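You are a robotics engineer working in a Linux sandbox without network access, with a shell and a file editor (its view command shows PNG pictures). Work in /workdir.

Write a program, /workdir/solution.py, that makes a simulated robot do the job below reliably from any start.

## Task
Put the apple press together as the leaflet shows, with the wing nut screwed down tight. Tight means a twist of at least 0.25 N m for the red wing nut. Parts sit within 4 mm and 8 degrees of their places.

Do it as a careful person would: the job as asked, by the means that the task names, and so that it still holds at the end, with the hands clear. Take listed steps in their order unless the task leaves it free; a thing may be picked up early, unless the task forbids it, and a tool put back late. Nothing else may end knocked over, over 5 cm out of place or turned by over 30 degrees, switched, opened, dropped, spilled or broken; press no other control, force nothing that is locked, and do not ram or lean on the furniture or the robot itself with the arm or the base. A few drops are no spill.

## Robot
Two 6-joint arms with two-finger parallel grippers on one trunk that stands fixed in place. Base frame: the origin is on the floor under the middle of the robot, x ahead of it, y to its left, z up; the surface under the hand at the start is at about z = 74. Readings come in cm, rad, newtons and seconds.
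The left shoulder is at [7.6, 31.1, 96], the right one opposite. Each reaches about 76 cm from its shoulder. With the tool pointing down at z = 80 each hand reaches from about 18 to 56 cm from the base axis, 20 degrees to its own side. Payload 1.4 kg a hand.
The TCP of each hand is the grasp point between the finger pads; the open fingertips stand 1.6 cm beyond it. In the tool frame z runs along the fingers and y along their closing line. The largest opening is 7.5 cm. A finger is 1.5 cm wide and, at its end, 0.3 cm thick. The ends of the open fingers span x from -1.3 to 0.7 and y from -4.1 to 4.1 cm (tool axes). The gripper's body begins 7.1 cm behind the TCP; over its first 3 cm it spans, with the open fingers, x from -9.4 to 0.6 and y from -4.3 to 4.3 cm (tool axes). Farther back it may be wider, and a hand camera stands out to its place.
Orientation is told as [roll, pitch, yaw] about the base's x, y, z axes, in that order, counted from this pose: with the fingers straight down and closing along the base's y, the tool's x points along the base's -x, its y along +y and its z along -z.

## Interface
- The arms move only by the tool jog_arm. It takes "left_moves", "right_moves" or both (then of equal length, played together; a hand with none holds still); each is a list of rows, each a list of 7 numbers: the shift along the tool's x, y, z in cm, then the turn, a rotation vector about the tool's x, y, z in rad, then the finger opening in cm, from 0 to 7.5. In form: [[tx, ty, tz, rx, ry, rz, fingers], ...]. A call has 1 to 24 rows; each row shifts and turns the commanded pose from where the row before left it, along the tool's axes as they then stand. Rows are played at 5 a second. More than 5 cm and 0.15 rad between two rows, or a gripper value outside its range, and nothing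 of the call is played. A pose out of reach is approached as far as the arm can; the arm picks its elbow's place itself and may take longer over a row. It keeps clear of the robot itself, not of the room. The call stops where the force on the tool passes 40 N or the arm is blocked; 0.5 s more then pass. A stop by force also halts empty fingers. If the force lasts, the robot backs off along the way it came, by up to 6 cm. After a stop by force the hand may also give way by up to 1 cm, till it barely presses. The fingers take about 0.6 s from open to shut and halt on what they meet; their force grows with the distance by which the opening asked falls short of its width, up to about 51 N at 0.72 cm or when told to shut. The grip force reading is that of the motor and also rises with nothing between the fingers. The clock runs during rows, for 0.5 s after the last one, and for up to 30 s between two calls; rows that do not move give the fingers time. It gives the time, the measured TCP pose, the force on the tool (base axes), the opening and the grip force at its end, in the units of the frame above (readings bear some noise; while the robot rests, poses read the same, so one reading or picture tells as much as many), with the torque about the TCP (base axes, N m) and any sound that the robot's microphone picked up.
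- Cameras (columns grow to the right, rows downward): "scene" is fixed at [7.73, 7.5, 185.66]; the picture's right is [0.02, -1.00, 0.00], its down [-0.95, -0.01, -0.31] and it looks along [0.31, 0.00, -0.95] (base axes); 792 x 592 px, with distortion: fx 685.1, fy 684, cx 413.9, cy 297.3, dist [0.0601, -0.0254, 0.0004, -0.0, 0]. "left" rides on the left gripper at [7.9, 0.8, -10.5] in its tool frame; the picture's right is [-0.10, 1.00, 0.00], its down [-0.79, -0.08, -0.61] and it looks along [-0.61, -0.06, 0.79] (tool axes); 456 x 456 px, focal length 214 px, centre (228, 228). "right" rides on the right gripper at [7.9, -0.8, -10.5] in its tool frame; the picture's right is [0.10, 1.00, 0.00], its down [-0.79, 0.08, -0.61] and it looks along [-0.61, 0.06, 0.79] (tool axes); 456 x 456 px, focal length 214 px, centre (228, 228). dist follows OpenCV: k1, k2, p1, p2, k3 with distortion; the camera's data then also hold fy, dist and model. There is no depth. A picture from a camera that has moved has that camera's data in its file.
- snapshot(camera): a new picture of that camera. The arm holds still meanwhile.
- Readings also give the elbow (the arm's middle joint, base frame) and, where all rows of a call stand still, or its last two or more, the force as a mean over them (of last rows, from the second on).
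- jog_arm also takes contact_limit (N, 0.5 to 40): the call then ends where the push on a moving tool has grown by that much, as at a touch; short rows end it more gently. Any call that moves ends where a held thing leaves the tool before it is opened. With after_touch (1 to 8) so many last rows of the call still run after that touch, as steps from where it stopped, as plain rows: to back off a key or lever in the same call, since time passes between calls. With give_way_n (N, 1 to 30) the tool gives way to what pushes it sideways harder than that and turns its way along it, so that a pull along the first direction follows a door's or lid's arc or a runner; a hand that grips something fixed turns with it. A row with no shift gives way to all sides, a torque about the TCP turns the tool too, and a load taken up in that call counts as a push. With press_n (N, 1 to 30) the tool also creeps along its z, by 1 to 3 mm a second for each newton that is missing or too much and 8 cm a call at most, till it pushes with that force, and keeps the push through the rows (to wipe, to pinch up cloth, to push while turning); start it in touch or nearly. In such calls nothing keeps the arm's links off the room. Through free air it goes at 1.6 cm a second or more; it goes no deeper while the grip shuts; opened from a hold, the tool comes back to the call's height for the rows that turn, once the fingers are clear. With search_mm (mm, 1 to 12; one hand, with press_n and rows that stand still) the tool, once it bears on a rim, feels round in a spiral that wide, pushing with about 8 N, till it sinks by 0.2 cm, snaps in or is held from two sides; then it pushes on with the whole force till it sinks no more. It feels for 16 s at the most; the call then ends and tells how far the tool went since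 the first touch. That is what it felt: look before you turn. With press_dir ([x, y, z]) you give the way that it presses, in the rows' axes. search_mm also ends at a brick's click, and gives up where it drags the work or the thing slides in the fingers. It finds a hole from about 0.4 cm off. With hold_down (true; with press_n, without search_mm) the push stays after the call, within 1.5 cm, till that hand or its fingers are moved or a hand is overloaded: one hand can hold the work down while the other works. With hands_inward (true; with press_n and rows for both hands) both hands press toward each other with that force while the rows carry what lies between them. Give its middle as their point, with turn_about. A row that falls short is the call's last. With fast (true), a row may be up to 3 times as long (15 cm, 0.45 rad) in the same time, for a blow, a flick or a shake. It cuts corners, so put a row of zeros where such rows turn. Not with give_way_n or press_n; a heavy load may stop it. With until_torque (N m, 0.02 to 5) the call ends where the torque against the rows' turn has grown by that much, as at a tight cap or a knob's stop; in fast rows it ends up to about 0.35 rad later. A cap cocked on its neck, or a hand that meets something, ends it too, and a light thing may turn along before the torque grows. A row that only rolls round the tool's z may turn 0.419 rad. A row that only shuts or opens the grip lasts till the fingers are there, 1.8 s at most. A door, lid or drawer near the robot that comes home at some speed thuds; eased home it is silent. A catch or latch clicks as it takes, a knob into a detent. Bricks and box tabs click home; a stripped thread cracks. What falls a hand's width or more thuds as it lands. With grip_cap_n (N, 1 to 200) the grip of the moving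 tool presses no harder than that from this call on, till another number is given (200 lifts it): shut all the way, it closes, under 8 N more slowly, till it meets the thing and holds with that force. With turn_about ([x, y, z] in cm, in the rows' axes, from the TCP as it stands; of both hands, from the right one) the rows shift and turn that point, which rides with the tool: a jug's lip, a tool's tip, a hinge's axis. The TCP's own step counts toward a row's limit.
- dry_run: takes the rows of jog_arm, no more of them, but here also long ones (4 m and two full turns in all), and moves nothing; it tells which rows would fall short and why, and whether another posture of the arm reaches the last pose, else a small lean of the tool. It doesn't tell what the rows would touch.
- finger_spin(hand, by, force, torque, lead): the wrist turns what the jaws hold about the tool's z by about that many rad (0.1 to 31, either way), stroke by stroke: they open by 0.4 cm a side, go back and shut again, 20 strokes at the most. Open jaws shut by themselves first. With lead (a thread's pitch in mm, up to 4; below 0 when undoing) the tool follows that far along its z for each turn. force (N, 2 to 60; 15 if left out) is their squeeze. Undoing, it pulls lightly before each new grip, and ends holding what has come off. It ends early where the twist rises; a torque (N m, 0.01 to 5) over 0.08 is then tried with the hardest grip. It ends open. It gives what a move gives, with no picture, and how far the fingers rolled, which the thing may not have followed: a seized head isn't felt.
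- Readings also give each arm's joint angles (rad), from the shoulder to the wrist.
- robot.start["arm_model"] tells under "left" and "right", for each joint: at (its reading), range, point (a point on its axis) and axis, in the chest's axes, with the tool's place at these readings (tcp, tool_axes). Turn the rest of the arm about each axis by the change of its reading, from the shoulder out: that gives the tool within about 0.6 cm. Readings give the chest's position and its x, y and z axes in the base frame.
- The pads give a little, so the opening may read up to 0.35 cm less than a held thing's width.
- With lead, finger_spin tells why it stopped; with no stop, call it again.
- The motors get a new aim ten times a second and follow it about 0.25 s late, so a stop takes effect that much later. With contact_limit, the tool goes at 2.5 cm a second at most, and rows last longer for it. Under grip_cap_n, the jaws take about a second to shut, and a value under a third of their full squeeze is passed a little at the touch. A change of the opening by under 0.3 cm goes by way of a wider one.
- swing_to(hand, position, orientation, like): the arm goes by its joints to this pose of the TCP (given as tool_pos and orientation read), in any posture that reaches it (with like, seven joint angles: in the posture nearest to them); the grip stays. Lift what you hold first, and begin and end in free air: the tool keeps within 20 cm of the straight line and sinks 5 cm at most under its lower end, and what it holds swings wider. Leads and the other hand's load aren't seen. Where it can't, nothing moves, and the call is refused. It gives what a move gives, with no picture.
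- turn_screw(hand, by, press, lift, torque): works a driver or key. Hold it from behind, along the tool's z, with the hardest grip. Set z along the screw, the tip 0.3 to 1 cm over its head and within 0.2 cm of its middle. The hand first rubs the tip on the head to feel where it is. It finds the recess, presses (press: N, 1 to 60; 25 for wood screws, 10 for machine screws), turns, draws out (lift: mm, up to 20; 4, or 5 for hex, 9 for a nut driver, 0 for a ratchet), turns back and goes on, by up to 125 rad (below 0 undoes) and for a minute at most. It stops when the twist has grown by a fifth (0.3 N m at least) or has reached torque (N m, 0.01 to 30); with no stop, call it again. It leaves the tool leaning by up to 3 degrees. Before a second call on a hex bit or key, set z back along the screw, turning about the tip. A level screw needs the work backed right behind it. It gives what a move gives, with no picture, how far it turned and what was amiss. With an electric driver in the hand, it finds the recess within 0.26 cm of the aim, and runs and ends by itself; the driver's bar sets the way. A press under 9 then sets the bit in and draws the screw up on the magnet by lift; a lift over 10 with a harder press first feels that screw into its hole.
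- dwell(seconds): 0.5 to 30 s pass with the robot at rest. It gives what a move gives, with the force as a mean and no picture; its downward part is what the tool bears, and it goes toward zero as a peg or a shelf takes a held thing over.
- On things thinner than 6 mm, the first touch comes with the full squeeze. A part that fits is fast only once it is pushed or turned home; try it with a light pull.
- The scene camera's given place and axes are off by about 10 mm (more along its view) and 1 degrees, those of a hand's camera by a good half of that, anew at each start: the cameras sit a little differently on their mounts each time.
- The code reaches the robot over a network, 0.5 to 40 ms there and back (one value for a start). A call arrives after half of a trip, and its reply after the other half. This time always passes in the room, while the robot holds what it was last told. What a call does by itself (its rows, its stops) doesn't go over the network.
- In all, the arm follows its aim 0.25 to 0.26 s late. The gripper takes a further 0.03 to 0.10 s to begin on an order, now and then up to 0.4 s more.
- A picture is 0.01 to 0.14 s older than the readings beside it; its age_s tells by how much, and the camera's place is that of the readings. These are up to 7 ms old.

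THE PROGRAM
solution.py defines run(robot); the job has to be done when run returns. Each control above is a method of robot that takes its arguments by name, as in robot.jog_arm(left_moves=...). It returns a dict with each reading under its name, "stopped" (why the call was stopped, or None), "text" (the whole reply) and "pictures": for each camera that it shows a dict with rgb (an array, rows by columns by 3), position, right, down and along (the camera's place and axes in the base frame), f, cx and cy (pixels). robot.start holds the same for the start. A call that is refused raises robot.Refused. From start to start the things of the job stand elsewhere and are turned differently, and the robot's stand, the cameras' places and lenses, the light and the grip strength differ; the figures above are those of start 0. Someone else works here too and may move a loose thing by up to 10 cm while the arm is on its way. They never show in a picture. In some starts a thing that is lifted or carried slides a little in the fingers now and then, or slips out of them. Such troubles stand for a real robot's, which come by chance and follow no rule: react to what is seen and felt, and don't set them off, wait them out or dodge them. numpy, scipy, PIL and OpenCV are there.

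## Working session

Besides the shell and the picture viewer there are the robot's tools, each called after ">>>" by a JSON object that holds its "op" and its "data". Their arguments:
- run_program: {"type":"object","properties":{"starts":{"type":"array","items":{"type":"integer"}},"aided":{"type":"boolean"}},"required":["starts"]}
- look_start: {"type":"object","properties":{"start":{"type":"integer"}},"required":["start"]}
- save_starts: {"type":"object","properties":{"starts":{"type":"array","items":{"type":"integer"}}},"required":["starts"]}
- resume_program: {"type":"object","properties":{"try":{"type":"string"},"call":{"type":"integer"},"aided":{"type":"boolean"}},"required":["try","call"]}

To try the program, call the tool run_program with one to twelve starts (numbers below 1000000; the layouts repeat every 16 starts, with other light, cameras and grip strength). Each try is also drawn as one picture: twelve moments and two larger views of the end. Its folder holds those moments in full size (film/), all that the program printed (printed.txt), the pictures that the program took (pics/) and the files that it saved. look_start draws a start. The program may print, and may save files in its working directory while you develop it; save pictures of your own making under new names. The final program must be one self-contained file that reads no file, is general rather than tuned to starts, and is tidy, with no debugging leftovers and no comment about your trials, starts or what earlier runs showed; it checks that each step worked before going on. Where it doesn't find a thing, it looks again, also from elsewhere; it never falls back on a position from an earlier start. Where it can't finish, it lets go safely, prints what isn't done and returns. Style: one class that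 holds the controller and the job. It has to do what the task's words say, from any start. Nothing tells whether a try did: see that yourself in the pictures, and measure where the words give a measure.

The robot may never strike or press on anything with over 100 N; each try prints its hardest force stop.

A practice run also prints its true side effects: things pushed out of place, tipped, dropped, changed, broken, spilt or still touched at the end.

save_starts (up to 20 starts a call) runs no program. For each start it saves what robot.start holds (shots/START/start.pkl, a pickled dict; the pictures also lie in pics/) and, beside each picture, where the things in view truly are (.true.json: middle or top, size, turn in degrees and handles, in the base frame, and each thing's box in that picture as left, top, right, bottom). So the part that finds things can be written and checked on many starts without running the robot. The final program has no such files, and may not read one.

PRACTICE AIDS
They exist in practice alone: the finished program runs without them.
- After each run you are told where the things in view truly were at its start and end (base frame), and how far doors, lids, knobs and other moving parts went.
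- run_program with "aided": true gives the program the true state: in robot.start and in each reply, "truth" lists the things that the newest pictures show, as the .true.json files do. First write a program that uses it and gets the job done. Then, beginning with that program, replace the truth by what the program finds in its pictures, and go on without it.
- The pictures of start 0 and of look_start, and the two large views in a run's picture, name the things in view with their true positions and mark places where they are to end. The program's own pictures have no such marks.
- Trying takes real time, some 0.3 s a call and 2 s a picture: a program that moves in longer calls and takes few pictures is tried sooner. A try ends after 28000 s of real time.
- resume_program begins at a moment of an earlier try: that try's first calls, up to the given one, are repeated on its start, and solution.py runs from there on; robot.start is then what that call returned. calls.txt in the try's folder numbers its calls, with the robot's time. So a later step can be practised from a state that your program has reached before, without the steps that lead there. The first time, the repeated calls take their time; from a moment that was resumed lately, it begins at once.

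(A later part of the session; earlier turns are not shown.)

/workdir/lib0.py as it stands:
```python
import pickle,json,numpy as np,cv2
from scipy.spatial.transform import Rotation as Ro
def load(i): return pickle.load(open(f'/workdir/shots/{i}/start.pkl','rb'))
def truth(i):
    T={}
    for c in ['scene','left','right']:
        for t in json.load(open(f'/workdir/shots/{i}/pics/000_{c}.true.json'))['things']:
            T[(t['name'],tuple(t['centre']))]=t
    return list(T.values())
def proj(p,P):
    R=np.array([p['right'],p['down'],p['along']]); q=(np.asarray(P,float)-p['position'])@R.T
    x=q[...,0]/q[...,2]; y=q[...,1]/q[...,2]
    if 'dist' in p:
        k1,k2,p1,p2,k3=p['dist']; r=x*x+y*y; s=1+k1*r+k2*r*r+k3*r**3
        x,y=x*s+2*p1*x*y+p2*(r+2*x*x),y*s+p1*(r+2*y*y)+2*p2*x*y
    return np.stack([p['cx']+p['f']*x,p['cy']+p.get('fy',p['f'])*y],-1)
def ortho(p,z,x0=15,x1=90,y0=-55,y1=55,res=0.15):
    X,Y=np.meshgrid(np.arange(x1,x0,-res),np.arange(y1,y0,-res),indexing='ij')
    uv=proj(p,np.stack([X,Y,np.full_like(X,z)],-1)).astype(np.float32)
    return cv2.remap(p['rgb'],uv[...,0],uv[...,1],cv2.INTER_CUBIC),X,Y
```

```bash
cd /workdir; cat > kin2.py <<'E'
from lib0 import *
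R0=np.diag([-1.,1,-1])
def ori(psi,th,side=0):
    return Ro.from_euler('ZYX',[psi,-th,side],degrees=True).as_matrix()@R0
L1,L2,B2=26.4,np.hypot(24.5,6),np.arctan2(6,24.5)
def ik(hand,p,R):
    "returns reach slack (cm), joint slack(rad), q"
    y0=30 if hand=='left' else -30
    w=np.array(p)-16.63*R[:,2]-4.4*R[:,0]-[6,y0,96]
    a=np.arctan2(w[1],w[0]); e=np.array([np.cos(a),np.sin(a),0]); n=np.array([-e[1],e[0],0])
    z=R[:,2]; yaw=np.arcsin(np.clip(z@n,-1,1)); pit=np.arctan2(-z[2],z@e)
    u=np.cos(pit)*e+[0,0,-np.sin(pit)]; ax=np.sin(pit)*e+[0,0,np.cos(pit)]
    roll=np.arctan2(R[:,1]@ax,-R[:,0]@ax)
    r=w@e-2-7.4*np.cos(pit); h=w[2]+7.4*np.sin(pit); d=np.hypot(r,h)
    slack=L1+L2-d; d=min(d,L1+L2-1e-6)
    A=np.arccos(np.clip((L1*L1+d*d-L2*L2)/(2*L1*d),-1,1)); G=np.arccos(np.clip((L1*L1+L2*L2-d*d)/(2*L1*L2),-1,1))
    q2=np.pi/2-np.arctan2(h,r)-A; q3=np.pi-G+B2; q4=pit-(q2+q3-np.pi/2)
    js=min(1.536-abs(q4),1.536-abs(yaw),2.059-abs(roll),2.059-q2,3.05-q3)
    return slack,js,(a,q2,q3,q4,yaw,roll)
BASE={0:(47.7,-3.1),1:(59.1,8.4),2:(53.7,-8.4),3:(48.1,-1.7),4:(62.7,-3),5:(52.3,-1.5),6:(53.2,12.3),7:(49.9,-3.2),8:(59.5,1.5),9:(52.3,1.5),10:(43.5,-4.9),11:(54,11.6),12:(50.4,-2),13:(46.6,-5.1),14:(48.7,0),15:(47.7,-3.5)}
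if __name__=='__main__':
    print(ik('right',[40.02,-30.04,88.44],ori(0,0)))
    for i,b in BASE.items():
      for hand in ('left','right'):
        row=[]
        for k in range(10):
            al=90+36*k; p=[b[0]+5.8*np.cos(np.radians(al)),b[1]+5.8*np.sin(np.radians(al)),89]
            best=None
            for th in range(0,91,3):
                for psi in (al-90,al+90):
                    s,j,q=ik(hand,p,ori(psi,th))
                    if s>1.0 and j>0.05: best=(th,(psi+180)%360-180);break
                if best:break
            row.append('%3d/%4d'%best if best else '   --   ')
        print('%2d'%i,hand[0],' '.join(row))
E
python3 kin2.py
```

```text
(np.float64(11.653021833249475), np.float64(0.4847441690764538), (np.float64(-0.0010411240381955908), np.float64(0.47927421026753425), np.float64(1.6110626123987126), np.float64(1.0512558309235462), np.float64(0.0), np.float64(-0.0010411240381955908)))
 0 l  12/   0   0/  36   0/  72  15/ -72  21/ -36  36/   0    --       --     33/ -72  21/ -36
 0 r  21/   0  12/  36   3/  72   0/ 108   0/ 144   3/   0  15/  36  24/  72    --     60/ -36
 1 l  27/   0  24/  36    --     24/ -72  27/ -36  39/   0  72/  36    --     60/ -72  33/ -36
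 1 r  72/   0  48/  36  45/  72    --     84/ -36  45/   0  48/  36  72/  72    --       --   
 2 l  33/   0    --     54/-108  33/ -72  39/ -36  60/   0    --       --     54/ -72  39/ -36
 2 r  27/   0  15/  36   9/  72   0/ 108   3/ -36  15/   0  21/  36  39/  72    --     54/ -36
 3 l  12/   0   0/  36   0/  72  12/ -72  21/ -36  33/   0    --       --     33/ -72  21/ -36
 3 r  27/   0  15/  36   6/  72   0/ 108   0/ 144   6/   0  15/  36  27/  72    --     81/ -36
 4 l  45/   0  72/  36    --     48/ -72  48/ -36  66/   0    --       --     81/ -72  51/ -36
 4 r  54/   0  39/  36  39/  72    --     48/ -36  39/   0  45/  36  75/  72    --       --   
 5 l  21/   0   0/-144   0/  72  21/ -72  27/ -36  42/   0    --       --     42/ -72  27/ -36
 5 r  36/   0  24/  36  15/  72   0/ -72   0/ 144  18/   0  24/  36  39/  72    --     84/ -36
 6 l   9/   0   0/  36   0/  72   0/ -72  12/ -36  21/   0  39/  36    --     36/ -72  18/ -36
 6 r  72/   0  45/  36  39/  72  60/ 108    --     42/   0  42/  36  60/  72    --       --   
 7 l  18/   0   0/-144   0/  72  18/ -72  24/ -36  39/   0    --       --     39/ -72  24/ -36
 7 r  27/   0  15/  36   6/  72   0/ 108   0/ 144   9/   0  18/  36  30/  72    --     72/ -36
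 8 l  33/   0  42/  36    --     33/ -72  36/ -36  51/   0    --       --     63/ -72  39/ -36
 8 r  57/   0  39/  36  36/  72    --     54/ -36  36/   0  42/  36  66/  72    --       --   
 9 l  18/   0   0/-144   0/  72  15/ -72  24/ -36  36/   0  84/  36    --     39/ -72  24/ -36
 9 r  42/   0  27/  36  21/  72   0/ -72   0/ 144  21/   0  27/  36  42/  72    --       --   
10 l   6/   0   0/  36   0/  72   9/ -72  18/ -36  33/   0    --     60/-108  24/ -72  15/ -36
10 r   9/   0   0/  36   0/  72   0/ 108   0/ 144   0/   0   3/  36   9/  72  24/ 108   0/ 144
11 l  12/   0   0/  36   0/  72   3/ -72  12/ -36  24/   0  45/  36    --     39/ -72  21/ -36
11 r  72/   0  45/  36  39/  72  63/ 108    --     42/   0  42/  36  60/  72    --       --   
12 l  18/   0   0/-144   0/  72  18/ -72  24/ -36  39/   0    --       --     39/ -72  24/ -36
12 r  30/   0  18/  36   9/  72   0/ 108   0/ 144  12/   0  21/  36  33/  72    --     81/ -36
13 l  12/   0   0/  36   0/  72  15/ -72  24/ -36  39/   0    --     81/-108  33/ -72  21/ -36
13 r  15/   0   6/  36   0/  72   0/ 108   0/ 144   0/   0   9/  36  18/  72    --     39/ -36
14 l  12/   0   0/  36   0/  72   9/ -72  18/ -36  30/   0    --       --     30/ -72  18/ -36
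14 r  30/   0  18/  36   9/  72   0/ 108   0/ 144  12/   0  18/  36  30/  72    --       --   
15 l  12/   0   0/  36   0/  72  15/ -72  21/ -36  36/   0    --       --     33/ -72  21/ -36
15 r  21/   0  12/  36   0/  72   0/ 108   0/ 144   3/   0  12/  36  24/  72    --     57/ -36
```

```bash
cd /workdir; cat > head.py <<'E'
import numpy as np, pickle, time, os
from scipy.spatial.transform import Rotation as Ro
R0=np.diag([-1.,1,-1])
def ori(psi,th,side=0):
    return Ro.from_euler('ZYX',[psi,-th,side],degrees=True).as_matrix()@R0
class Ex:
    def __init__(s,robot):
        s.r=robot; s.last=robot.start; s.log=[]; s.cmd={h:s.pose(h) for h in('left','right')}; s.g={'left':7.5,'right':7.5}
    def pose(s,h):
        return np.array(s.last[h+'_tool_pos'],float),Ro.from_euler('xyz',s.last[h+'_orientation']).as_matrix()@R0
    def jog(s,h,rows,**k):
        t=time.time()
        s.last=s.r.jog_arm(**{h+'_moves':rows},**k); r=s.last
        p,R=s.pose(h); pc,Rc=s.cmd[h]
        print(h,'t',r['time'],'pos',p,'err',(p-pc).round(2),'aerr',np.degrees(Ro.from_matrix(R@Rc.T).as_rotvec()).round(2),'F',r[h+'_force'],'w',r[h+'_gripper_width'],r[h+'_grip_force'],r['stopped'],list(r.get('pictures',{})))
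        return r
    def go(s,h,p,R=None,g=None,step=3.,still=0,**k):
        p0,Ra=s.cmd[h]; p=np.array(p,float); R=Ra if R is None else R
        if g is not None: s.g[h]=g
        rv=Ro.from_matrix(Ra.T@R).as_rotvec()
        n=int(max(1,np.ceil(np.linalg.norm(p-p0)/step),np.ceil(np.linalg.norm(rv)/0.12)))
        rows=[];Rk=Ra
        for i in range(n):
            rows.append([*map(float,Rk.T@(p-p0)/n),*map(float,rv/n),s.g[h]]); Rk=Rk@Ro.from_rotvec(rv/n).as_matrix()
        rows+=[[0,0,0,0,0,0,s.g[h]]]*still
        s.cmd[h]=(p,R)
        for i in range(0,len(rows),24):
            r=s.jog(h,rows[i:i+24],**k)
            if r['stopped']: s.cmd[h]=s.pose(h); break
        return r
    def snap(s,c,tag=''):
        r=s.r.snapshot(camera=c); 
        s.log.append(dict(tag=tag,cam=c,pic=dict(r['pictures'][c]),read={k:v for k,v in s.last.items() if k not in('pictures','text')},truth=r.get('truth')))
        return r
    def save(s):
        pickle.dump(s.log,open('log.pkl','wb'))
E
cat > e1.py <<'E'
def run(robot):
    x=Ex(robot); print(os.getcwd(),os.listdir('.'),dir(robot))
    h='right'
    for i in range(3): r=x.jog(h,[[0,0,0,0,0,0,7.5]])
    print(r['text']); print([k for k in r])
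    r=x.snap(h,'open'); print(r['text'],[k for k in r])
    x.go(h,[40,-30,100]); x.go(h,[40,-30,100]);
    for i in range(4): x.go(h,[40+0.1*(i+1),-30,100])
    x.go(h,[38,-8,100],ori(30,0)); x.snap(h,'b1')
    x.go(h,[43.5,-4.9,97],ori(30,10)); x.snap(h,'b2')
    x.go(h,[43.5,-4.9,97],ori(30,35)); x.snap(h,'b3')
    x.go(h,[36,-10,97],ori(30,35))
    x.go(h,[36,-10,88],ori(30,35)); x.snap(h,'b4')
    x.go(h,[36,-10,97],ori(30,35),g=0); x.snap(h,'b5')
    x.go(h,[43.5,-19,90],ori(90,25)); x.snap(h,'b6')
    x.go(h,[43.5,-18,79.5],ori(90,25),step=1); x.snap(h,'b7'); x.snap('scene','s0')
    for i in range(7):
        r=x.go(h,[43.5,-17+i*1.0,79.5],step=.5,still=2)
        if abs(r['right_force'][1])>28 or r['stopped']: break
    x.snap(h,'b8'); x.snap('scene','s1')
    x.go(h,[43.5,-19,82]);x.go(h,[40,-25,100],ori(0,0),g=7.5)
    x.save()
E
cat head.py e1.py > solution.py
```

```text
(no output)
```

>>> {"op": "run_program", "data": {"starts": [10], "aided": true}}

```text
start 10: the program ran to its end; ended at 35 s after 37 calls; force stops 0; side effects: none; picture: runs/003_start10/film.png
truly, at the start (base frame, cm): beech stave middle [36.9, 31.0, 80.0], turned -89.0 degrees; beech stave middle [37.0, 26.8, 80.0], turned -89.0 degrees; beech stave middle [37.1, 22.6, 80.0], turned -89.0 degrees; beech stave middle [37.2, 18.4, 80.0], turned -89.0 degrees; beech stave middle [37.3, 14.2, 80.0], turned -89.0 degrees; beech stave middle [30.9, 30.9, 80.0], turned -89.0 degrees; beech stave middle [31.0, 26.7, 80.0], turned -89.0 degrees; beech stave middle [31.1, 22.5, 80.0], turned -89.0 degrees; beech stave middle [31.2, 18.3, 80.0], turned -89.0 degrees; beech stave middle [31.3, 14.1, 80.0], turned -89.0 degrees; steel hoop middle [52.0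, 30.2, 74.9], turned 20.0 degrees; round pressing plate middle [35.9, -26.3, 76.1], turned 32.0 degrees; spacer block middle [50.6, -22.9, 75.7], turned 118.0 degrees; spacer block middle [63.7, -33.2, 75.7], turned 124.0 degrees; brass thrust collar middle [45.8, 17.3, 74.6], turned 175.0 degrees; red wing nut middle [47.2, -36.0, 75.5], turned 45.0 degrees
truly, at the end (base frame, cm): beech stave middle [36.9, 31.0, 80.0], turned -89.0 degrees; beech stave middle [37.0, 26.8, 80.0], turned -89.0 degrees; beech stave middle [37.1, 22.6, 80.0], turned -89.0 degrees; beech stave middle [37.2, 18.4, 80.0], turned -89.0 degrees; beech stave middle [37.3, 14.2, 80.0], turned -89.0 degrees; beech stave middle [30.9, 30.9, 80.0], turned -89.0 degrees; beech stave middle [31.0, 26.7, 80.0], turned -89.0 degrees; beech stave middle [31.1, 22.5, 80.0], turned -89.0 degrees; beech stave middle [31.2, 18.3, 80.0], turned -89.0 degrees; beech stave middle [31.3, 14.1, 80.0], turned -89.0 degrees; steel hoop middle [52.0, 30.2, 74.9], turned 20.0 degrees; round pressing plate middle [35.9, -26.3, 76.1], turned 32.0 degrees; spacer block middle [50.6, -22.9, 75.7], turned 118.0 degrees; spacer block middle [63.7, -33.2, 75.7], turned 124.0 degrees; brass thrust collar middle [45.8, 17.3, 74.6], turned 175.0 degrees; red wing nut middle [47.2, -36.0, 75.5], turned 45.0 degrees
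  0.23] F [-3.5, -1.3, -2.4] w 7.5 0.1 None []
right t 6.6 pos [ 40.28 -29.86 100.11] err [-0.02  0.14  0.11] aerr [ 0.06 -0.17  0.11] F [-2.6, -0.1, -0.7] w 7.5 0.1 None []
right t 7.3 pos [ 40.29 -29.92 100.11] err [-0.11  0.08  0.11] aerr [ 0.   -0.23  0.  ] F [-3.3, 0.9, -2.1] w 7.5 0.1 None []
right t 9.0 pos [ 38.63 -15.43 100.05] err [ 0.63 -7.43  0.05] aerr [ 0.6  -0.61 -9.72] F [-4.1, -2.4, -2.3] w 7.5 0.1 None []
right t 10.2 pos [ 44.52 -13.27  96.96] err [ 1.02 -8.37 -0.04] aerr [  0.41  -0.22 -10.01] F [-6.2, -2.7, -2.2] w 7.5 0.0 None []
right t 11.6 pos [ 44.66 -13.31  96.79] err [ 1.16 -8.41 -0.21] aerr [  0.34   0.27 -10.11] F [3.9, 1.0, 1.7] w 7.5 0.1 None []
right t 13.0 pos [ 36.42 -16.89  96.84] err [ 0.42 -6.89 -0.16] aerr [  0.51  -0.21 -10.03] F [3.1, 0.5, 1.9] w 7.5 0.1 None []
right t 14.1 pos [ 36.47 -16.93  88.04] err [ 0.47 -6.93  0.04] aerr [  0.42  -0.13 -10.17] F [0.7, 1.9, 1.7] w 7.5 0.0 None []
right t 15.3 pos [ 36.4  -17.15  96.42] err [ 0.4  -7.15 -0.58] aerr [  0.25  -0.21 -10.19] F [-0.4, 0.8, -2.6] w 0.0 44.0 None []
right t 17.7 pos [ 42.25 -27.21  89.79] err [-1.25 -8.21 -0.21] aerr [  0.05  -0.47 -10.23] F [-3.4, -0.2, -0.8] w 0.0 44.2 None []
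right t 20.5 pos [ 42.56 -26.15  79.43] err [-0.94 -8.15 -0.07] aerr [ 0.17 -0.48 -9.83] F [0.3, -1.1, 0.8] w 0.0 44.4 None []
right t 21.9 pos [ 42.62 -25.14  79.28] err [-0.88 -8.14 -0.22] aerr [ 0.36 -0.34 -9.76] F [-2.9, -0.5, 0.4] w 0.0 44.1 None []
right t 23.2 pos [ 42.67 -24.16  79.28] err [-0.83 -8.16 -0.22] aerr [ 0.48 -0.2  -9.74] F [-1.6, -0.1, 0.3] w 0.0 43.9 None []
right t 24.6 pos [ 42.86 -23.22  79.31] err [-0.64 -8.22 -0.19] aerr [ 0.48 -0.2  -9.74] F [-3.3, -0.1, 0.8] w 0.0 43.4 None []
right t 25.9 pos [ 43.07 -22.12  79.27] err [-0.43 -8.12 -0.23] aerr [ 0.48 -0.2  -9.69] F [-3.3, -0.7, 1.0] w 0.0 44.0 None []
right t 27.2 pos [ 43.36 -21.23  79.32] err [-0.14 -8.23 -0.18] aerr [ 0.47 -0.3  -9.74] F [-2.7, -1.1, 1.2] w 0.0 44.0 None []
right t 28.6 pos [ 43.48 -20.22  79.42] err [-0.02 -8.22 -0.08] aerr [ 0.47 -0.3  -9.74] F [-2.6, -0.2, -0.3] w 0.0 44.6 None []
right t 29.9 pos [ 43.65 -19.16  79.44] err [ 0.15 -8.16 -0.06] aerr [ 0.48 -0.2  -9.69] F [-2.6, -2.3, 1.4] w 0.0 43.6 None []
right t 31.2 pos [ 42.39 -27.06  81.68] err [-1.11 -8.06 -0.32] aerr [ 1.000e-02 -3.700e-01 -1.024e+01] F [3.1, 0.6, -0.9] w 0.0 43.4 None []
right t 34.5 pos [ 37.84 -32.47  99.67] err [-2.16 -7.47 -0.33] aerr [ 0.53 -0.56 -9.39] F [-3.8, -0.1, -2.3] w 7.45 0.1 None []
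```

```bash
cd /workdir; ls runs/003_start10 runs/003_start10/pics; head -c 5000 runs/003_start10/printed.txt; head -20 runs/003_start10/calls.txt
```

```text
runs/003_start10:
calls.txt
film
film.png
log.pkl
pics
printed.txt
solution.py

runs/003_start10/pics:
000_left.json
000_left.png
000_right.json
000_right.png
000_scene.json
000_scene.png
004_right.json
004_right.png
013_right.json
013_right.png
016_right.json
016_right.png
018_right.json
018_right.png
021_right.json
021_right.png
024_right.json
024_right.png
026_right.json
026_right.png
029_right.json
029_right.png
030_scene.json
030_scene.png
039_right.json
039_right.png
040_scene.json
040_scene.png
/workdir/runs/003_start10 ['.link', 'solution.py', 'printed.txt', 'pics'] ['Refused', '__class__', '__delattr__', '__dict__', '__dir__', '__doc__', '__eq__', '__firstlineno__', '__format__', '__ge__', '__getattr__', '__getattribute__', '__getstate__', '__gt__', '__hash__', '__init__', '__init_subclass__', '__le__', '__lt__', '__module__', '__ne__', '__new__', '__reduce__', '__reduce_ex__', '__repr__', '__setattr__', '__sizeof__', '__static_attributes__', '__str__', '__subclasshook__', '__weakref__', '_answer', '_n', 'start']
right t 0.7 pos [ 40.   -29.95  88.43] err [0. 0. 0.] aerr [0. 0. 0.] F [-0.8, -0.8, -0.1] w 7.5 0.0 None []
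right t 1.5 pos [ 40.   -29.95  88.43] err [0. 0. 0.] aerr [0. 0. 0.] F [0.0, -0.6, -0.3] w 7.5 0.1 None []
right t 2.2 pos [ 40.   -29.95  88.43] err [0. 0. 0.] aerr [0. 0. 0.] F [1.1, -0.9, 0.6] w 7.5 0.1 None []
time: 2.2
left_tool_pos: [24.16, 47.8, 103.35]
left_orientation: [0.01, 0.0, 0.004]
left_force: [0.2, -0.4, 0.7]
left_mean force: [0.16, 0.05, -0.04]
left_ft_torque: [-0.01, 0.0, 0.03]
left_gripper_width: 7.5
left_grip_force: 0.1
left_joint angles: [-0.665, 0.072, 0.0, 1.538, 1.525, 1.578, -0.66]
left_elbow: [9.1, 32.39, 122.31]
right_tool_pos: [40.0, -29.95, 88.43]
right_orientation: [0.003, -0.005, 0.005]
right_force: [1.1, -0.9, 0.6]
right_mean force: [0.16, -0.34, -0.36]
right_ft_torque: [-0.01, -0.02, -0.01]
right_gripper_width: 7.5
right_grip_force: 0.1
right_joint angles: [0.0, 0.473, 0.0, 1.62, 1.044, 1.567, -0.005]
right_elbow: [19.98, -30.0, 119.54]
right joints allow a turn about the tool's z of: [2.094, -2.094]
chest position: [-0.01, 0.01, 96.0]
chest axes: [[1.0, 0.0, 0.0], [0.0, 1.0, 0.0], [0.0, 0.0, 1.0]]
['stopped', 'text', 'time', 'left_tool_pos', 'left_orientation', 'left_force', 'left_mean force', 'left_ft_torque', 'left_gripper_width', 'left_grip_force', 'left_joint angles', 'left_elbow', 'right_tool_pos', 'right_orientation', 'right_force', 'right_mean force', 'right_ft_torque', 'right_gripper_width', 'right_grip_force', 'right_joint angles', 'right_elbow', "right joints allow a turn about the tool's z of", 'chest position', 'chest axes', 'truth', 'pictures']
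taken ['stopped', 'text', 'taken', 'truth', 'pictures']
right t 3.6 pos [ 39.94 -29.79 100.1 ] err [-0.06  0.21  0.1 ] aerr [ 0.06 -0.17  0.23] F [-3.9, -0.7, -2.3] w 7.5 0.1 None []
right t 4.3 pos [ 39.96 -29.79 100.12] err [-0.04  0.21  0.12] aerr [ 0.06 -0.17  0.23] F [-3.5, -0.2, -1.6] w 7.5 0.0 None []
right t 5.1 pos [ 40.01 -29.82 100.15] err [-0.09  0.18  0.15] aerr [ 0.06 -0.17  0.23] F [-4.2, 0.4, -1.6] w 7.5 0.1 None []
right t 5.8 pos [ 40.18 -29.78 100.05] err [-0.02  0.22  0.05] aerr [ 0.06 -0.17  0.23] F [-3.5, -1.3, -2.4] w 7.5 0.1 None []
right t 6.6 pos [ 40.28 -29.86 100.11] err [-0.02  0.14  0.11] aerr [ 0.06 -0.17  0.11] F [-2.6, -0.1, -0.7] w 7.5 0.1 None []
right t 7.3 pos [ 40.29 -29.92 100.11] err [-0.11  0.08  0.11] aerr [ 0.   -0.23  0.  ] F [-3.3, 0.9, -2.1] w 7.5 0.1 None []
right t 9.0 pos [ 38.63 -15.43 100.05] err [ 0.63 -7.43  0.05] aerr [ 0.6  -0.61 -9.72] F [-4.1, -2.4, -2.3] w 7.5 0.1 None []
right t 10.2 pos [ 44.52 -13.27  96.96] err [ 1.02 -8.37 -0.04] aerr [  0.41  -0.22 -10.01] F [-6.2, -2.7, -2.2] w 7.5 0.0 None []
right t 11.6 pos [ 44.66 -13.31  96.79] err [ 1.16 -8.41 -0.21] aerr [  0.34   0.27 -10.11] F [3.9, 1.0, 1.7] w 7.5 0.1 None []
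right t 13.0 pos [ 36.42 -16.89  96.84] err [ 0.42 -6.89 -0.16] aerr [  0.51  -0.21 -10.03] F [3.1, 0.5, 1.9] w 7.5 0.1 None []
right t 14.1 pos [ 36.47 -16.93  88.04] err [ 0.47 -6.93  0.04] aerr [  0.42  -0.13 -10.17] F [0.7, 1.9, 1.7] w 7.5 0.0 None []
right t 15.3 pos [ 36.4  -17.15  96.42] err [ 0.4  -7.15 -0.58] aerr [  0.25  -0.21 -10.19] F [-0.4, 0.8, -2.6] w 0.0 44.0 None []
right t 17.7 pos [ 42.25 -27.21  89.79] err [-1.25 -8.21 -0.21] aerr [  0.05  -0.47 -10.23] F [-3.4, -0.2, -0.8] w 0.0 44.2 None []
right t 20.5 pos [ 42.56 -26.15  79.43] err [-0.94 -8.15 -0.07] aerr [ 0.17 -0.48 -9.83] F [0.3, -1.1, 0.8] w 0.0 44.4 None []
right t 21.9 pos [ 42.62 -25.14  79.28] err [-0.88 -8.14 -0.22] aerr [ 0.36 -0.34 -9.76] F [-2.9, -0.5, 0.4] w 0.0 44.1 None []
right t 23.2 pos [ 42.67 -24.16  79.28] err [-0.83 -8.16 -0.22] aerr [ 0.48 -0.2  -9.74] F [-1.6, -0.1, 0.3] w 0.0 43.9 None []
right t 24.6 pos [ 42.86 -23.22  79.31] err [-0.64 -8.22 -0.19] aerr [ 0.48 -0.2  -9.74] F [-3.3, -0.1, 0.8] w 0.0 43.4 None []
right t 25.9 pos [ 43.07 -22.12  79.27] err [-0.43 -8.12 -0.23] aerr [ 0.48 -0.2  -9.69] F [-3.3, -0.7, 1.0] w 0.0 44.0 None []
right t 27.2 pos [ 43.36 -21.23  79.32] err [-0.14 -8.23 -0.18] aerr [ 0.47 -0.3  -9.74] F [-2.7, -1.1, 1.2] w 0.0 44.0 None []
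right t 28.6 pos [ 43.48 -20.22  79.42] err [-0.02 -8.22 -0.08] aerr [ 0.47 -0.3  -9.74] F [-2.6, -0.2, -0.3] w 0.0 44.6 None []
right t 29.9 pos [ 43.65 -19.16  79.44] err [ 0.15 -8.16 -0.06] aerr [ 0.48 -0.2  -9.69] F [-2.6, -2.3, 1.4] w 0.0 43.6 None []
right t 31.2 pos [ 42.39 -27.06  81.68] err [-1.11 -8.06 -0.32] aerr [ 1.000e-02 -3.700e-01 -1.0241 0.7 s jog_arm
2 1.5 s jog_arm
3 2.2 s jog_arm
4 2.3 s snapshot
5 3.6 s jog_arm
6 4.3 s jog_arm
7 5.1 s jog_arm
8 5.8 s jog_arm
9 6.6 s jog_arm
10 7.3 s jog_arm
11 9.0 s jog_arm
12 9.1 s snapshot
13 10.2 s jog_arm
14 10.3 s snapshot
15 11.6 s jog_arm
16 11.6 s snapshot
17 13.0 s jog_arm
18 14.1 s jog_arm
19 14.2 s snapshot
20 15.3 s jog_arm
```

```bash
cd /workdir; cat > mont.py <<'E'
import sys,cv2,numpy as np
def mont(ims,out,cols=3,size=None):
    h=max(i.shape[0] for i in ims);w=max(i.shape[1] for i in ims)
    rows=(len(ims)+cols-1)//cols; M=np.zeros((rows*h,cols*w,3),np.uint8)
    for k,i in enumerate(ims): M[k//cols*h:k//cols*h+i.shape[0],k%cols*w:k%cols*w+i.shape[1]]=i
    cv2.imwrite(out,M)
if __name__=='__main__':
    ims=[]
    for f in sys.argv[2:]:
        i=cv2.imread(f); cv2.putText(i,f.split('/')[-1][:-4],(3,14),0,.5,(0,255,255),1); ims.append(i)
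    mont(ims,'/workdir/v/m.png',int(sys.argv[1]))
E
python3 mont.py 3 runs/003_start10/pics/0{04,13,16,18,24,29}_right.png; cat runs/003_start10/calls.txt | sed -n 9,14p
```

```text
9 6.6 s jog_arm
10 7.3 s jog_arm
11 9.0 s jog_arm
12 9.1 s snapshot
13 10.2 s jog_arm
14 10.3 s snapshot
```

View /workdir/v/m.png

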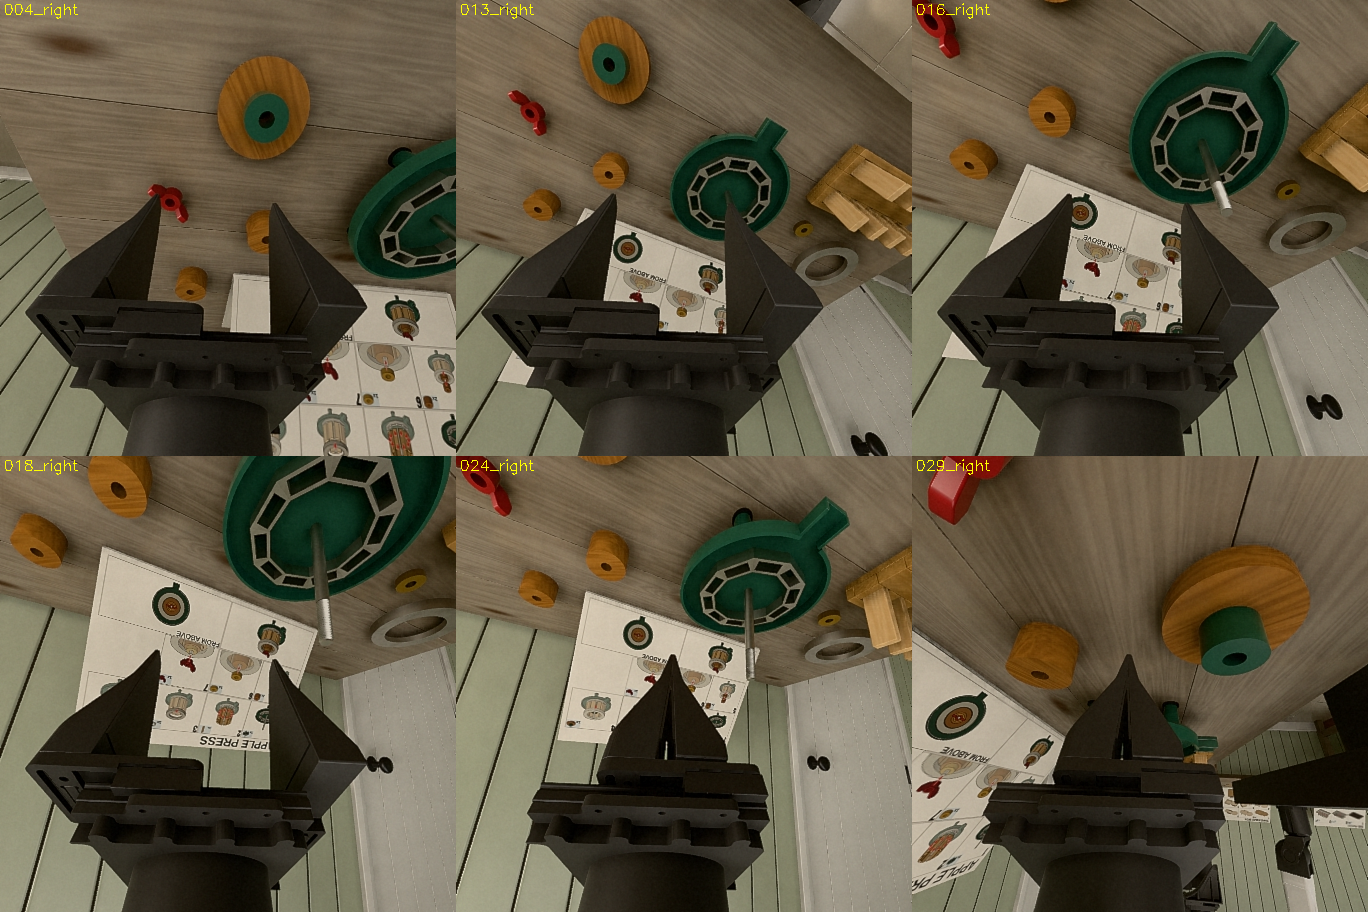

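```bash
cd /workdir; python3 - <<'E'
s=open('head.py').read()
s=s.replace("        return r\n    def go","""        extra=[l for l in r['text'].split('\\n') if not l.startswith(('time','left_','right_','chest','right joints','left joints'))]
        if extra: print('   TEXT',extra)
        return r
    def go""")
s=s.replace("if r['stopped']: s.cmd[h]=s.pose(h); break","if r['stopped']: s.cmd[h]=s.pose(h); break\n        if not k and np.linalg.norm(s.pose(h)[0]-p)>2.5 and not getattr(s,'push',0): print('  reanchor'); s.cmd[h]=s.pose(h)")
s=s.replace("import numpy as np, pickle, time, os","import numpy as np, pickle, time, os\nnp.set_printoptions(suppress=True,precision=3,linewidth=200)")
open('head.py','w').write(s)
E
cat > e1.py <<'E'
def run(robot):
    x=Ex(robot)
    h='right'
    x.go(h,[40,-30,100])
    x.go(h,[38,-8,100],ori(30,0)); x.go(h,[38,-8,100],ori(30,0)); x.snap(h,'b1')
    x.go(h,[43.5,-4.9,97],ori(30,10));x.go(h,[43.5,-4.9,97],ori(30,10)); x.snap(h,'b2')
    x.go(h,[43.5,-4.9,95],ori(30,0)); x.snap(h,'b3')
    x.go(h,[43.5,-19,95],ori(60,15),g=0);x.go(h,[43.5,-19,95],ori(60,15),g=0); x.snap(h,'b6')
    x.go(h,[43.5,-18,78.5],step=1); x.snap(h,'b7'); x.snap('scene','s0')
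    x.push=1
    for i in range(8):
        r=x.go(h,[43.5,-16+i*1.0,78.5],step=.5,still=2)
        if abs(r['right_force'][1])>28 or r['stopped']: break
    x.snap(h,'b8'); x.snap('scene','s1')
    x.push=0
    x.go(h,[43.5,-19,82]);x.go(h,[40,-25,100],ori(0,0),g=7.5)
    x.save()
E
cat head.py e1.py > solution.py
```

```text
(no output)
```

>>> {"op": "run_program", "data": {"starts": [10], "aided": true}}

```text
start 10: the program ran to its end; ended at 29 s after 27 calls; force stops 0; side effects: none; picture: runs/004_start10/film.png
truly, at the start (base frame, cm): beech stave middle [36.9, 31.0, 80.0], turned -89.0 degrees; beech stave middle [37.0, 26.8, 80.0], turned -89.0 degrees; beech stave middle [37.1, 22.6, 80.0], turned -89.0 degrees; beech stave middle [37.2, 18.4, 80.0], turned -89.0 degrees; beech stave middle [37.3, 14.2, 80.0], turned -89.0 degrees; beech stave middle [30.9, 30.9, 80.0], turned -89.0 degrees; beech stave middle [31.0, 26.7, 80.0], turned -89.0 degrees; beech stave middle [31.1, 22.5, 80.0], turned -89.0 degrees; beech stave middle [31.2, 18.3, 80.0], turned -89.0 degrees; beech stave middle [31.3, 14.1, 80.0], turned -89.0 degrees; steel hoop middle [52.0, 30.2, 74.9], turned 20.0 degrees; round pressing plate middle [35.9, -26.3, 76.1], turned 32.0 degrees; spacer block middle [50.6, -22.9, 75.7], turned 118.0 degrees; spacer block middle [63.7, -33.2, 75.7], turned 124.0 degrees; brass thrust collar middle [45.8, 17.3, 74.6], turned 175.0 degrees; red wing nut middle [47.2, -36.0, 75.5], turned 45.0 degrees
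truly, at the end (base frame, cm): beech stave middle [36.9, 31.0, 80.0], turned -89.0 degrees; beech stave middle [37.0, 26.8, 80.0], turned -89.0 degrees; beech stave middle [37.1, 22.6, 80.0], turned -89.0 degrees; beech stave middle [37.2, 18.4, 80.0], turned -89.0 degrees; beech stave middle [37.3, 14.2, 80.0], turned -89.0 degrees; beech stave middle [30.9, 30.9, 80.0], turned -89.0 degrees; beech stave middle [31.0, 26.7, 80.0], turned -89.0 degrees; beech stave middle [31.1, 22.5, 80.0], turned -89.0 degrees; beech stave middle [31.2, 18.3, 80.0], turned -89.0 degrees; beech stave middle [31.3, 14.1, 80.0], turned -89.0 degrees; steel hoop middle [52.0, 30.2, 74.9], turned 20.0 degrees; round pressing plate middle [35.9, -26.3, 76.1], turned 32.0 degrees; spacer block middle [50.6, -22.9, 75.7], turned 118.0 degrees; spacer block middle [63.7, -33.2, 75.7], turned 124.0 degrees; brass thrust collar middle [45.8, 17.3, 74.6], turned 175.0 degrees; red wing nut middle [47.2, -36.0, 75.5], turned 45.0 degrees
 rad)']
  reanchor
right t 4.3 pos [ 38.19 -12.7   99.67] err [ 0.19 -4.7  -0.33] aerr [ 0.72 -0.53 -6.1 ] F [-0.1, -0.1, -0.5] w 7.5 0.1 None []
   TEXT ['right hand out of reach, approached as far as the arm can: row 1 (row 1: joint 4 at its end (1 is at the shoulder); short by 1.9 cm and 0.035 rad)']
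  reanchor
right t 5.7 pos [43.24 -4.64 97.22] err [-0.26  0.26  0.22] aerr [-0.2   0.12 -0.34] F [-4.5, -3.5, -2.6] w 7.5 0.0 None []
right t 6.5 pos [43.26 -4.6  97.23] err [-0.24  0.3   0.23] aerr [-0.14  0.02 -0.23] F [-5.6, -2.9, -2.3] w 7.5 0.0 None []
right t 7.2 pos [43.24 -4.64 96.72] err [-0.26  0.26  1.72] aerr [ 3.69 -7.   -0.23] F [-4.8, -2.8, -1.4] w 7.5 0.0 None []
   TEXT ['right hand out of reach, approached as far as the arm can: row 1 (row 1: joint 4 at its end (1 is at the shoulder); short by 0.4 cm and 0.052 rad)']
right t 8.8 pos [ 43.08 -18.92  95.5 ] err [-0.42  0.08  0.5 ] aerr [ 3.32 -6.46 -0.51] F [3.8, 0.4, 1.0] w 0.0 43.6 None []
right t 9.6 pos [ 43.04 -18.96  95.46] err [-0.46  0.04  0.46] aerr [ 3.27 -6.44 -0.62] F [-0.7, -0.2, -1.6] w 0.0 43.8 None []
right t 13.5 pos [ 45.16 -17.02  79.51] err [1.66 0.98 1.01] aerr [ 3.52 -6.65  0.25] F [0.7, -0.8, 1.5] w 0.0 44.0 None []
right t 15.4 pos [ 45.16 -14.97  79.53] err [1.66 1.03 1.03] aerr [ 3.61 -6.82  0.21] F [-2.2, -1.1, 0.6] w 0.0 43.4 None []
right t 16.7 pos [ 45.33 -14.3   79.58] err [1.83 0.7  1.08] aerr [ 3.05 -7.01  0.08] F [-2.7, -3.5, 2.5] w 0.0 43.8 None []
right t 18.0 pos [ 45.29 -14.12  79.69] err [ 1.79 -0.12  1.19] aerr [ 0.74 -6.89 -0.31] F [-3.1, -5.9, 3.2] w 0.0 43.4 None []
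right t 19.4 pos [ 45.24 -14.    79.73] err [ 1.74 -1.    1.23] aerr [-1.72 -7.18 -0.62] F [-3.1, -9.9, 2.4] w 0.0 43.8 None []
right t 20.7 pos [ 45.22 -13.87  79.74] err [ 1.72 -1.87  1.24] aerr [-3.98 -7.09 -0.99] F [-2.7, -12.3, 4.1] w 0.0 44.0 None []
right t 22.1 pos [ 45.16 -13.75  79.8 ] err [ 1.66 -2.75  1.3 ] aerr [-6.12 -7.39 -1.19] F [-3.0, -15.2, 3.2] w 0.0 43.3 None []
right t 23.4 pos [ 45.16 -13.62  79.85] err [ 1.66 -3.62  1.35] aerr [-8.21 -7.47 -1.47] F [-2.0, -17.5, 2.1] w 0.0 43.5 None []
right t 24.7 pos [ 45.12 -13.48  79.9 ] err [ 1.62 -4.48  1.4 ] aerr [-10.68  -7.54  -1.54] F [-0.9, -21.3, 2.6] w 0.0 44.0 None []
right t 26.2 pos [ 45.04 -18.36  82.7 ] err [1.54 0.64 0.7 ] aerr [ 3.25 -6.84 -0.29] F [4.8, 1.1, -1.0] w 0.0 43.8 None []
right t 28.5 pos [ 39.24 -25.29  99.98] err [-0.76 -0.29 -0.02] aerr [ 3.72 -6.82  0.22] F [0.3, 0.6, -2.2] w 7.45 0.0 None []
```

```bash
cd /workdir; ls runs/004_start10/pics/*.png; python3 - <<'E'
from lib0 import *
from mont import mont
L=pickle.load(open('runs/004_start10/log.pkl','rb'))
d={l['tag']:l for l in L}
a=load(10)['pictures']['scene']['rgb'];b=d['s1']['pic']['rgb']
c=lambda i:cv2.resize(i[160:340,360:540],(456,456),interpolation=cv2.INTER_CUBIC)[...,::-1]
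mont([c(a),c(b),c(cv2.absdiff(a,b)*2)]+[d[t]['pic']['rgb'][...,::-1] for t in ('b1','b2','b8')],'v/m.png')
for l in L: print(l['tag'],[ (t['name'],t['centre']) for t in l['truth'] if 'base' in t['name']])
E
```

```text
runs/004_start10/pics/000_left.png
runs/004_start10/pics/000_right.png
runs/004_start10/pics/000_scene.png
runs/004_start10/pics/004_right.png
runs/004_start10/pics/008_right.png
runs/004_start10/pics/010_right.png
runs/004_start10/pics/013_right.png
runs/004_start10/pics/016_right.png
runs/004_start10/pics/017_scene.png
runs/004_start10/pics/028_right.png
runs/004_start10/pics/029_scene.png
b1 []
b2 []
b3 []
b6 []
b7 []
s0 [('green press base', [43.2, -3.5, 82.9])]
b8 [('green press base', [43.2, -3.5, 82.9])]
s1 []
```

View /workdir/v/m.png

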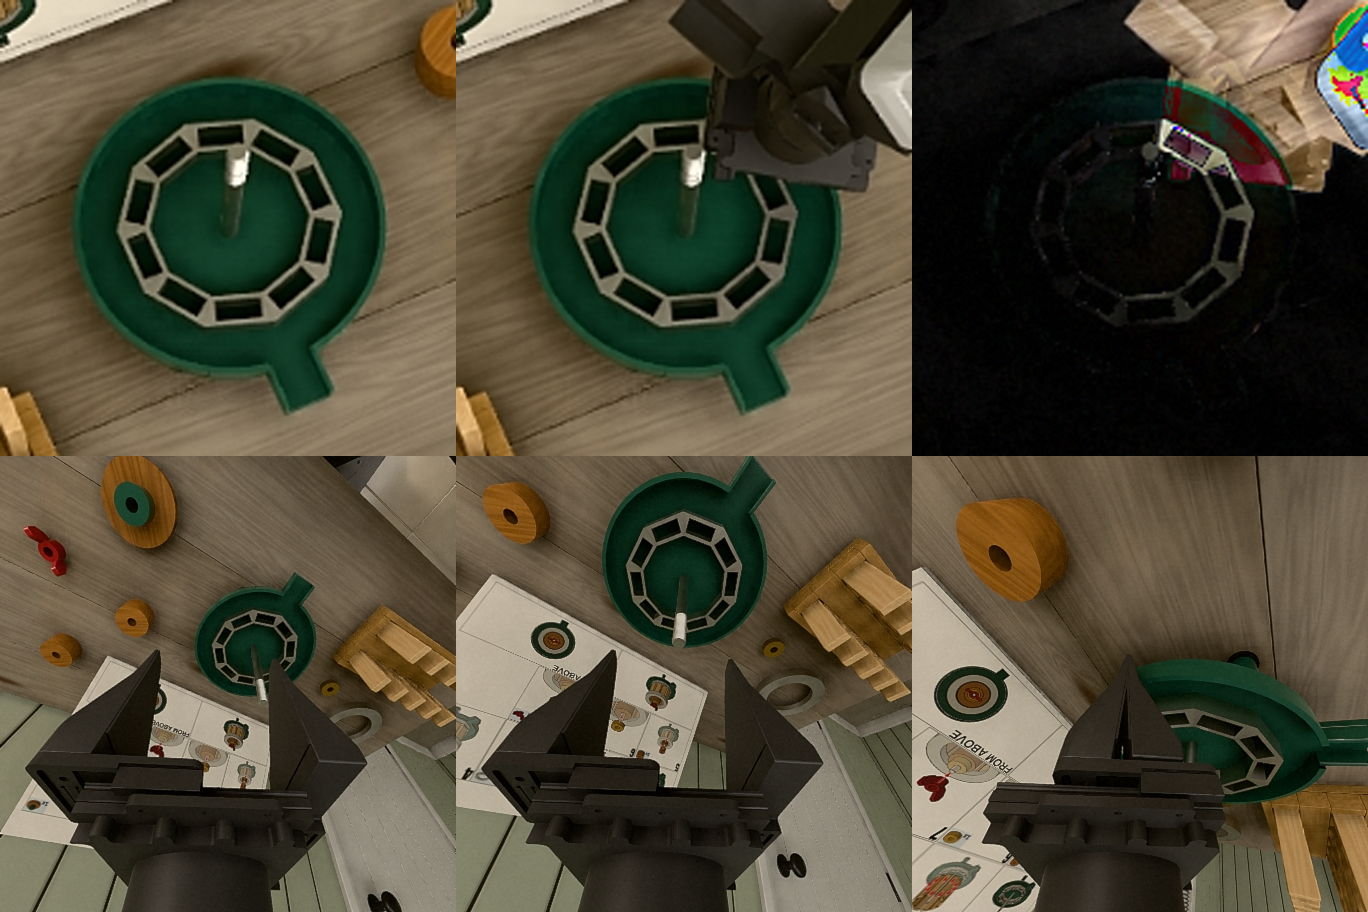

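```bash
cd /workdir; cat > head.py <<'E'
import numpy as np, pickle, time, os
np.set_printoptions(suppress=True,precision=3,linewidth=200)
from scipy.spatial.transform import Rotation as Ro
R0=np.diag([-1.,1,-1])
def ori(psi,th,side=0):
    return Ro.from_euler('ZYX',[psi,-th,side],degrees=True).as_matrix()@R0
L1,L2,B2=26.4,np.hypot(24.5,6),np.arctan2(6,24.5)
def ik(hand,p,R):
    y0=30 if hand=='left' else -30
    w=np.array(p)-16.63*R[:,2]-4.4*R[:,0]-[6,y0,96]
    a=np.arctan2(w[1],w[0]); e=np.array([np.cos(a),np.sin(a),0]); n=np.array([-e[1],e[0],0])
    z=R[:,2]; yaw=np.arcsin(np.clip(z@n,-1,1)); pit=np.arctan2(-z[2],z@e)
    ax=np.sin(pit)*e+[0,0,np.cos(pit)]
    roll=np.arctan2(R[:,1]@ax,-R[:,0]@ax)
    r=w@e-2-7.4*np.cos(pit); h=w[2]+7.4*np.sin(pit); d=np.hypot(r,h)
    slack=L1+L2-d; d=min(d,L1+L2-1e-6)
    A=np.arccos(np.clip((L1*L1+d*d-L2*L2)/(2*L1*d),-1,1)); G=np.arccos(np.clip((L1*L1+L2*L2-d*d)/(2*L1*L2),-1,1))
    q2=np.pi/2-np.arctan2(h,r)-A; q3=np.pi-G+B2; q4=pit-(q2+q3-np.pi/2)
    js=min(1.536-abs(q4),1.536-abs(yaw),2.059-abs(roll),2.059-q2,3.05-q3)
    return slack,js,np.array([a,q2,q3,q4,yaw,roll])
def rot(ax,a): return Ro.from_rotvec(np.eye(3)[ax]*a).as_matrix()
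def fk(hand,q):
    p=np.array([6,30 if hand=='left' else -30,96.]); R=rot(2,q[0]); p=p+R@[2,0,0]
    R=R@rot(1,q[1]); p=p+R@[0,0,26.4]; R=R@rot(1,q[2]-np.pi/2); p=p+R@[24.5,0,6]
    R=R@rot(1,q[3]); p=p+R@[7.4,0,0]; R=R@rot(2,q[4])@rot(0,q[5]); p=p+R@[16.63,0,-4.4]
    return p,R@np.array([[0,0,1],[0,1,0],[-1,0,0.]])
class Ex:
    def __init__(s,robot):
        s.r=robot; s.last=robot.start; s.log=[]; s.cmd={h:s.pose(h) for h in('left','right')}; s.g={h:float(np.clip(s.last[h+'_gripper_width'],0,7.5)) for h in ('left','right')}; s.v=1
    def pose(s,h):
        return np.array(s.last[h+'_tool_pos'],float),Ro.from_euler('xyz',s.last[h+'_orientation']).as_matrix()@R0
    def jog(s,h,rows,**k):
        s.last=s.r.jog_arm(**{h+'_moves':rows},**k); r=s.last
        p,R=s.pose(h); pc,Rc=s.cmd[h]
        if s.v: print(h,'t',r['time'],'pos',p,'err',(p-pc).round(2),'qerr',(1000*(ik(h,p,R)[2]-ik(h,pc,Rc)[2])).round(1),'F',r[h+'_force'],'w',r[h+'_gripper_width'],r[h+'_grip_force'],r['stopped'])
        extra=[l for l in r['text'].split('\n') if not l.startswith(('time','left_','right_','chest','right joints','left joints'))]
        if extra: print('   TEXT',extra)
        r['short']='out of reach' in r['text']
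        return r
    def path(s,h,poses,g=None,still=0,**k):
        if g is not None: s.g[h]=g
        rows=[]; p0,Ra=s.cmd[h]; poses=list(poses)+[poses[-1]]*still
        for p,R in poses:
            rows.append([*map(float,Ra.T@(p-p0)),*map(float,Ro.from_matrix(Ra.T@R).as_rotvec()),s.g[h]]); p0,Ra=p,R
        for i in range(0,len(rows),24):
            s.cmd[h]=poses[min(i+23,len(rows)-1)]
            r=s.jog(h,rows[i:i+24],**k)
            if r['stopped'] or r['short']: s.cmd[h]=s.pose(h); break
        return r
    def go(s,h,p,R=None,g=None,step=3.,**k):
        p0,Ra=s.cmd[h]; p=np.array(p,float); R=Ra if R is None else R
        rv=Ro.from_matrix(Ra.T@R).as_rotvec()
        n=int(max(1,np.ceil(np.linalg.norm(p-p0)/step),np.ceil(np.linalg.norm(rv)/0.12)))
        return s.path(h,[(p0+(p-p0)*t,Ra@Ro.from_rotvec(rv*t).as_matrix()) for t in np.arange(1,n+1)/n],g,**k)
    def goj(s,h,p,R,g=None,**k):
        sl,js,q=ik(h,p,R)
        if sl<0.2 or js<0.02: print('UNREACHABLE',h,p,sl,js); return None
        return s.goq(h,q,g,**k)
    def goq(s,h,q,g=None,**k):
        q0=ik(h,*s.cmd[h])[2]
        for n in range(1,100):
            P=[fk(h,q0+(q-q0)*t) for t in np.arange(n+1)/n]
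            if all(np.linalg.norm(a[0]-b[0])<3.5 and Ro.from_matrix(a[1].T@b[1]).magnitude()<0.12 for a,b in zip(P,P[1:])): break
        return s.path(h,P[1:],g,**k)
    def snap(s,c,tag=''):
        r=s.r.snapshot(camera=c); 
        s.log.append(dict(tag=tag,cam=c,pic=dict(r['pictures'][c]),cmd=dict(s.cmd),read={k:v for k,v in s.last.items() if k not in('pictures','text')},truth=r.get('truth')))
        return r
    def save(s):
        pickle.dump(s.log,open('log.pkl','wb'))
E
cat > e2.py <<'E'
def run(robot):
    x=Ex(robot); B=np.array([44.5,-3.5,79.])
    rng=np.random.default_rng(0)
    x.goj('left',[35,45,100],ori(20,20))
    x.goj('right',[40,-30,100],ori(0,20))
    for h,az in(('right',35),('left',-40)):
        n=0
        while n<14:
            psi=az+rng.uniform(-55,55); th=rng.uniform(5,55); R=ori(psi,th,rng.uniform(-8,8))
            look=R@Ro.from_rotvec([0,np.radians(-37.7+18),0]).as_matrix()[:,2]
            p=B+rng.normal(0,1.5,3)-look*rng.uniform(18,28)-R@[7.9,0,-10.5]
            sl,js,q=ik(h,p,R)
            if p[2]<95 or sl<1 or js<.1 or p[0]>54 or (p+R@[7.9,0,-10.5])[2]<96: continue
            x.goq(h,q,still=2); x.snap(h,'base'); n+=1
        x.goj(h,[35,45 if h=='left' else -40,102],ori(0,20))
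    x.goj('right',[48,-10,122],ori(20,88,0)); x.snap('scene','g0')
    x.go('right',x.cmd['right'][0],g=0,still=4); x.snap('scene','g0c')
    R=ori(20,88,0)@rot(2,np.pi/2)
    x.goj('right',[48,-10,122],R); x.snap('scene','g1')
    x.goj('right',[42,-5,100],ori(0,30))
    for p,R in (([42,14,104],ori(-90,60)),([40,11,110],ori(-85,50)),([34,10,103],ori(-80,65))):
        if x.goj('left',p,R): x.snap('left','gl')
    x.save()
E
cat head.py e2.py > solution.py; python3 -c "
from head import *
q=np.array([.3,.5,1.2,.4,-.3,.8]);print(ik('left',*fk('left',q)))
for p,R in (([42,14,104],ori(-90,60)),([40,11,110],ori(-85,50)),([34,10,103],ori(-80,65))): print(ik('left',p,R))
print(ik('right',[48,-10,122],ori(20,88,0)),ik('right',[48,-10,122],ori(20,88,0)@rot(2,np.pi/2)))
"
```

```text
(np.float64(5.82851667290101), np.float64(1.1360000000000001), array([ 0.3,  0.5,  1.2,  0.4, -0.3,  0.8]))
(np.float64(8.822340078326953), np.float64(0.2990702067437623), array([-0.105,  0.298,  1.427,  1.237, -1.038,  1.363]))
(np.float64(5.910843607740688), np.float64(0.22595174860883804), array([-0.269,  0.231,  1.207,  1.31 , -0.801,  1.046]))
(np.float64(21.007894299153158), np.float64(0.5746026547291544), array([-0.265, -0.209,  2.113,  0.497, -0.961,  0.732]))
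(np.float64(14.109128549417186), np.float64(1.2947408668264788), array([ 0.496, -0.149,  1.755,  0.   , -0.147,  0.005])) (np.float64(17.977547948765256), np.float64(0.4881695745301786), array([ 0.35 , -0.187,  1.963, -0.17 , -0.001,  1.571]))
```

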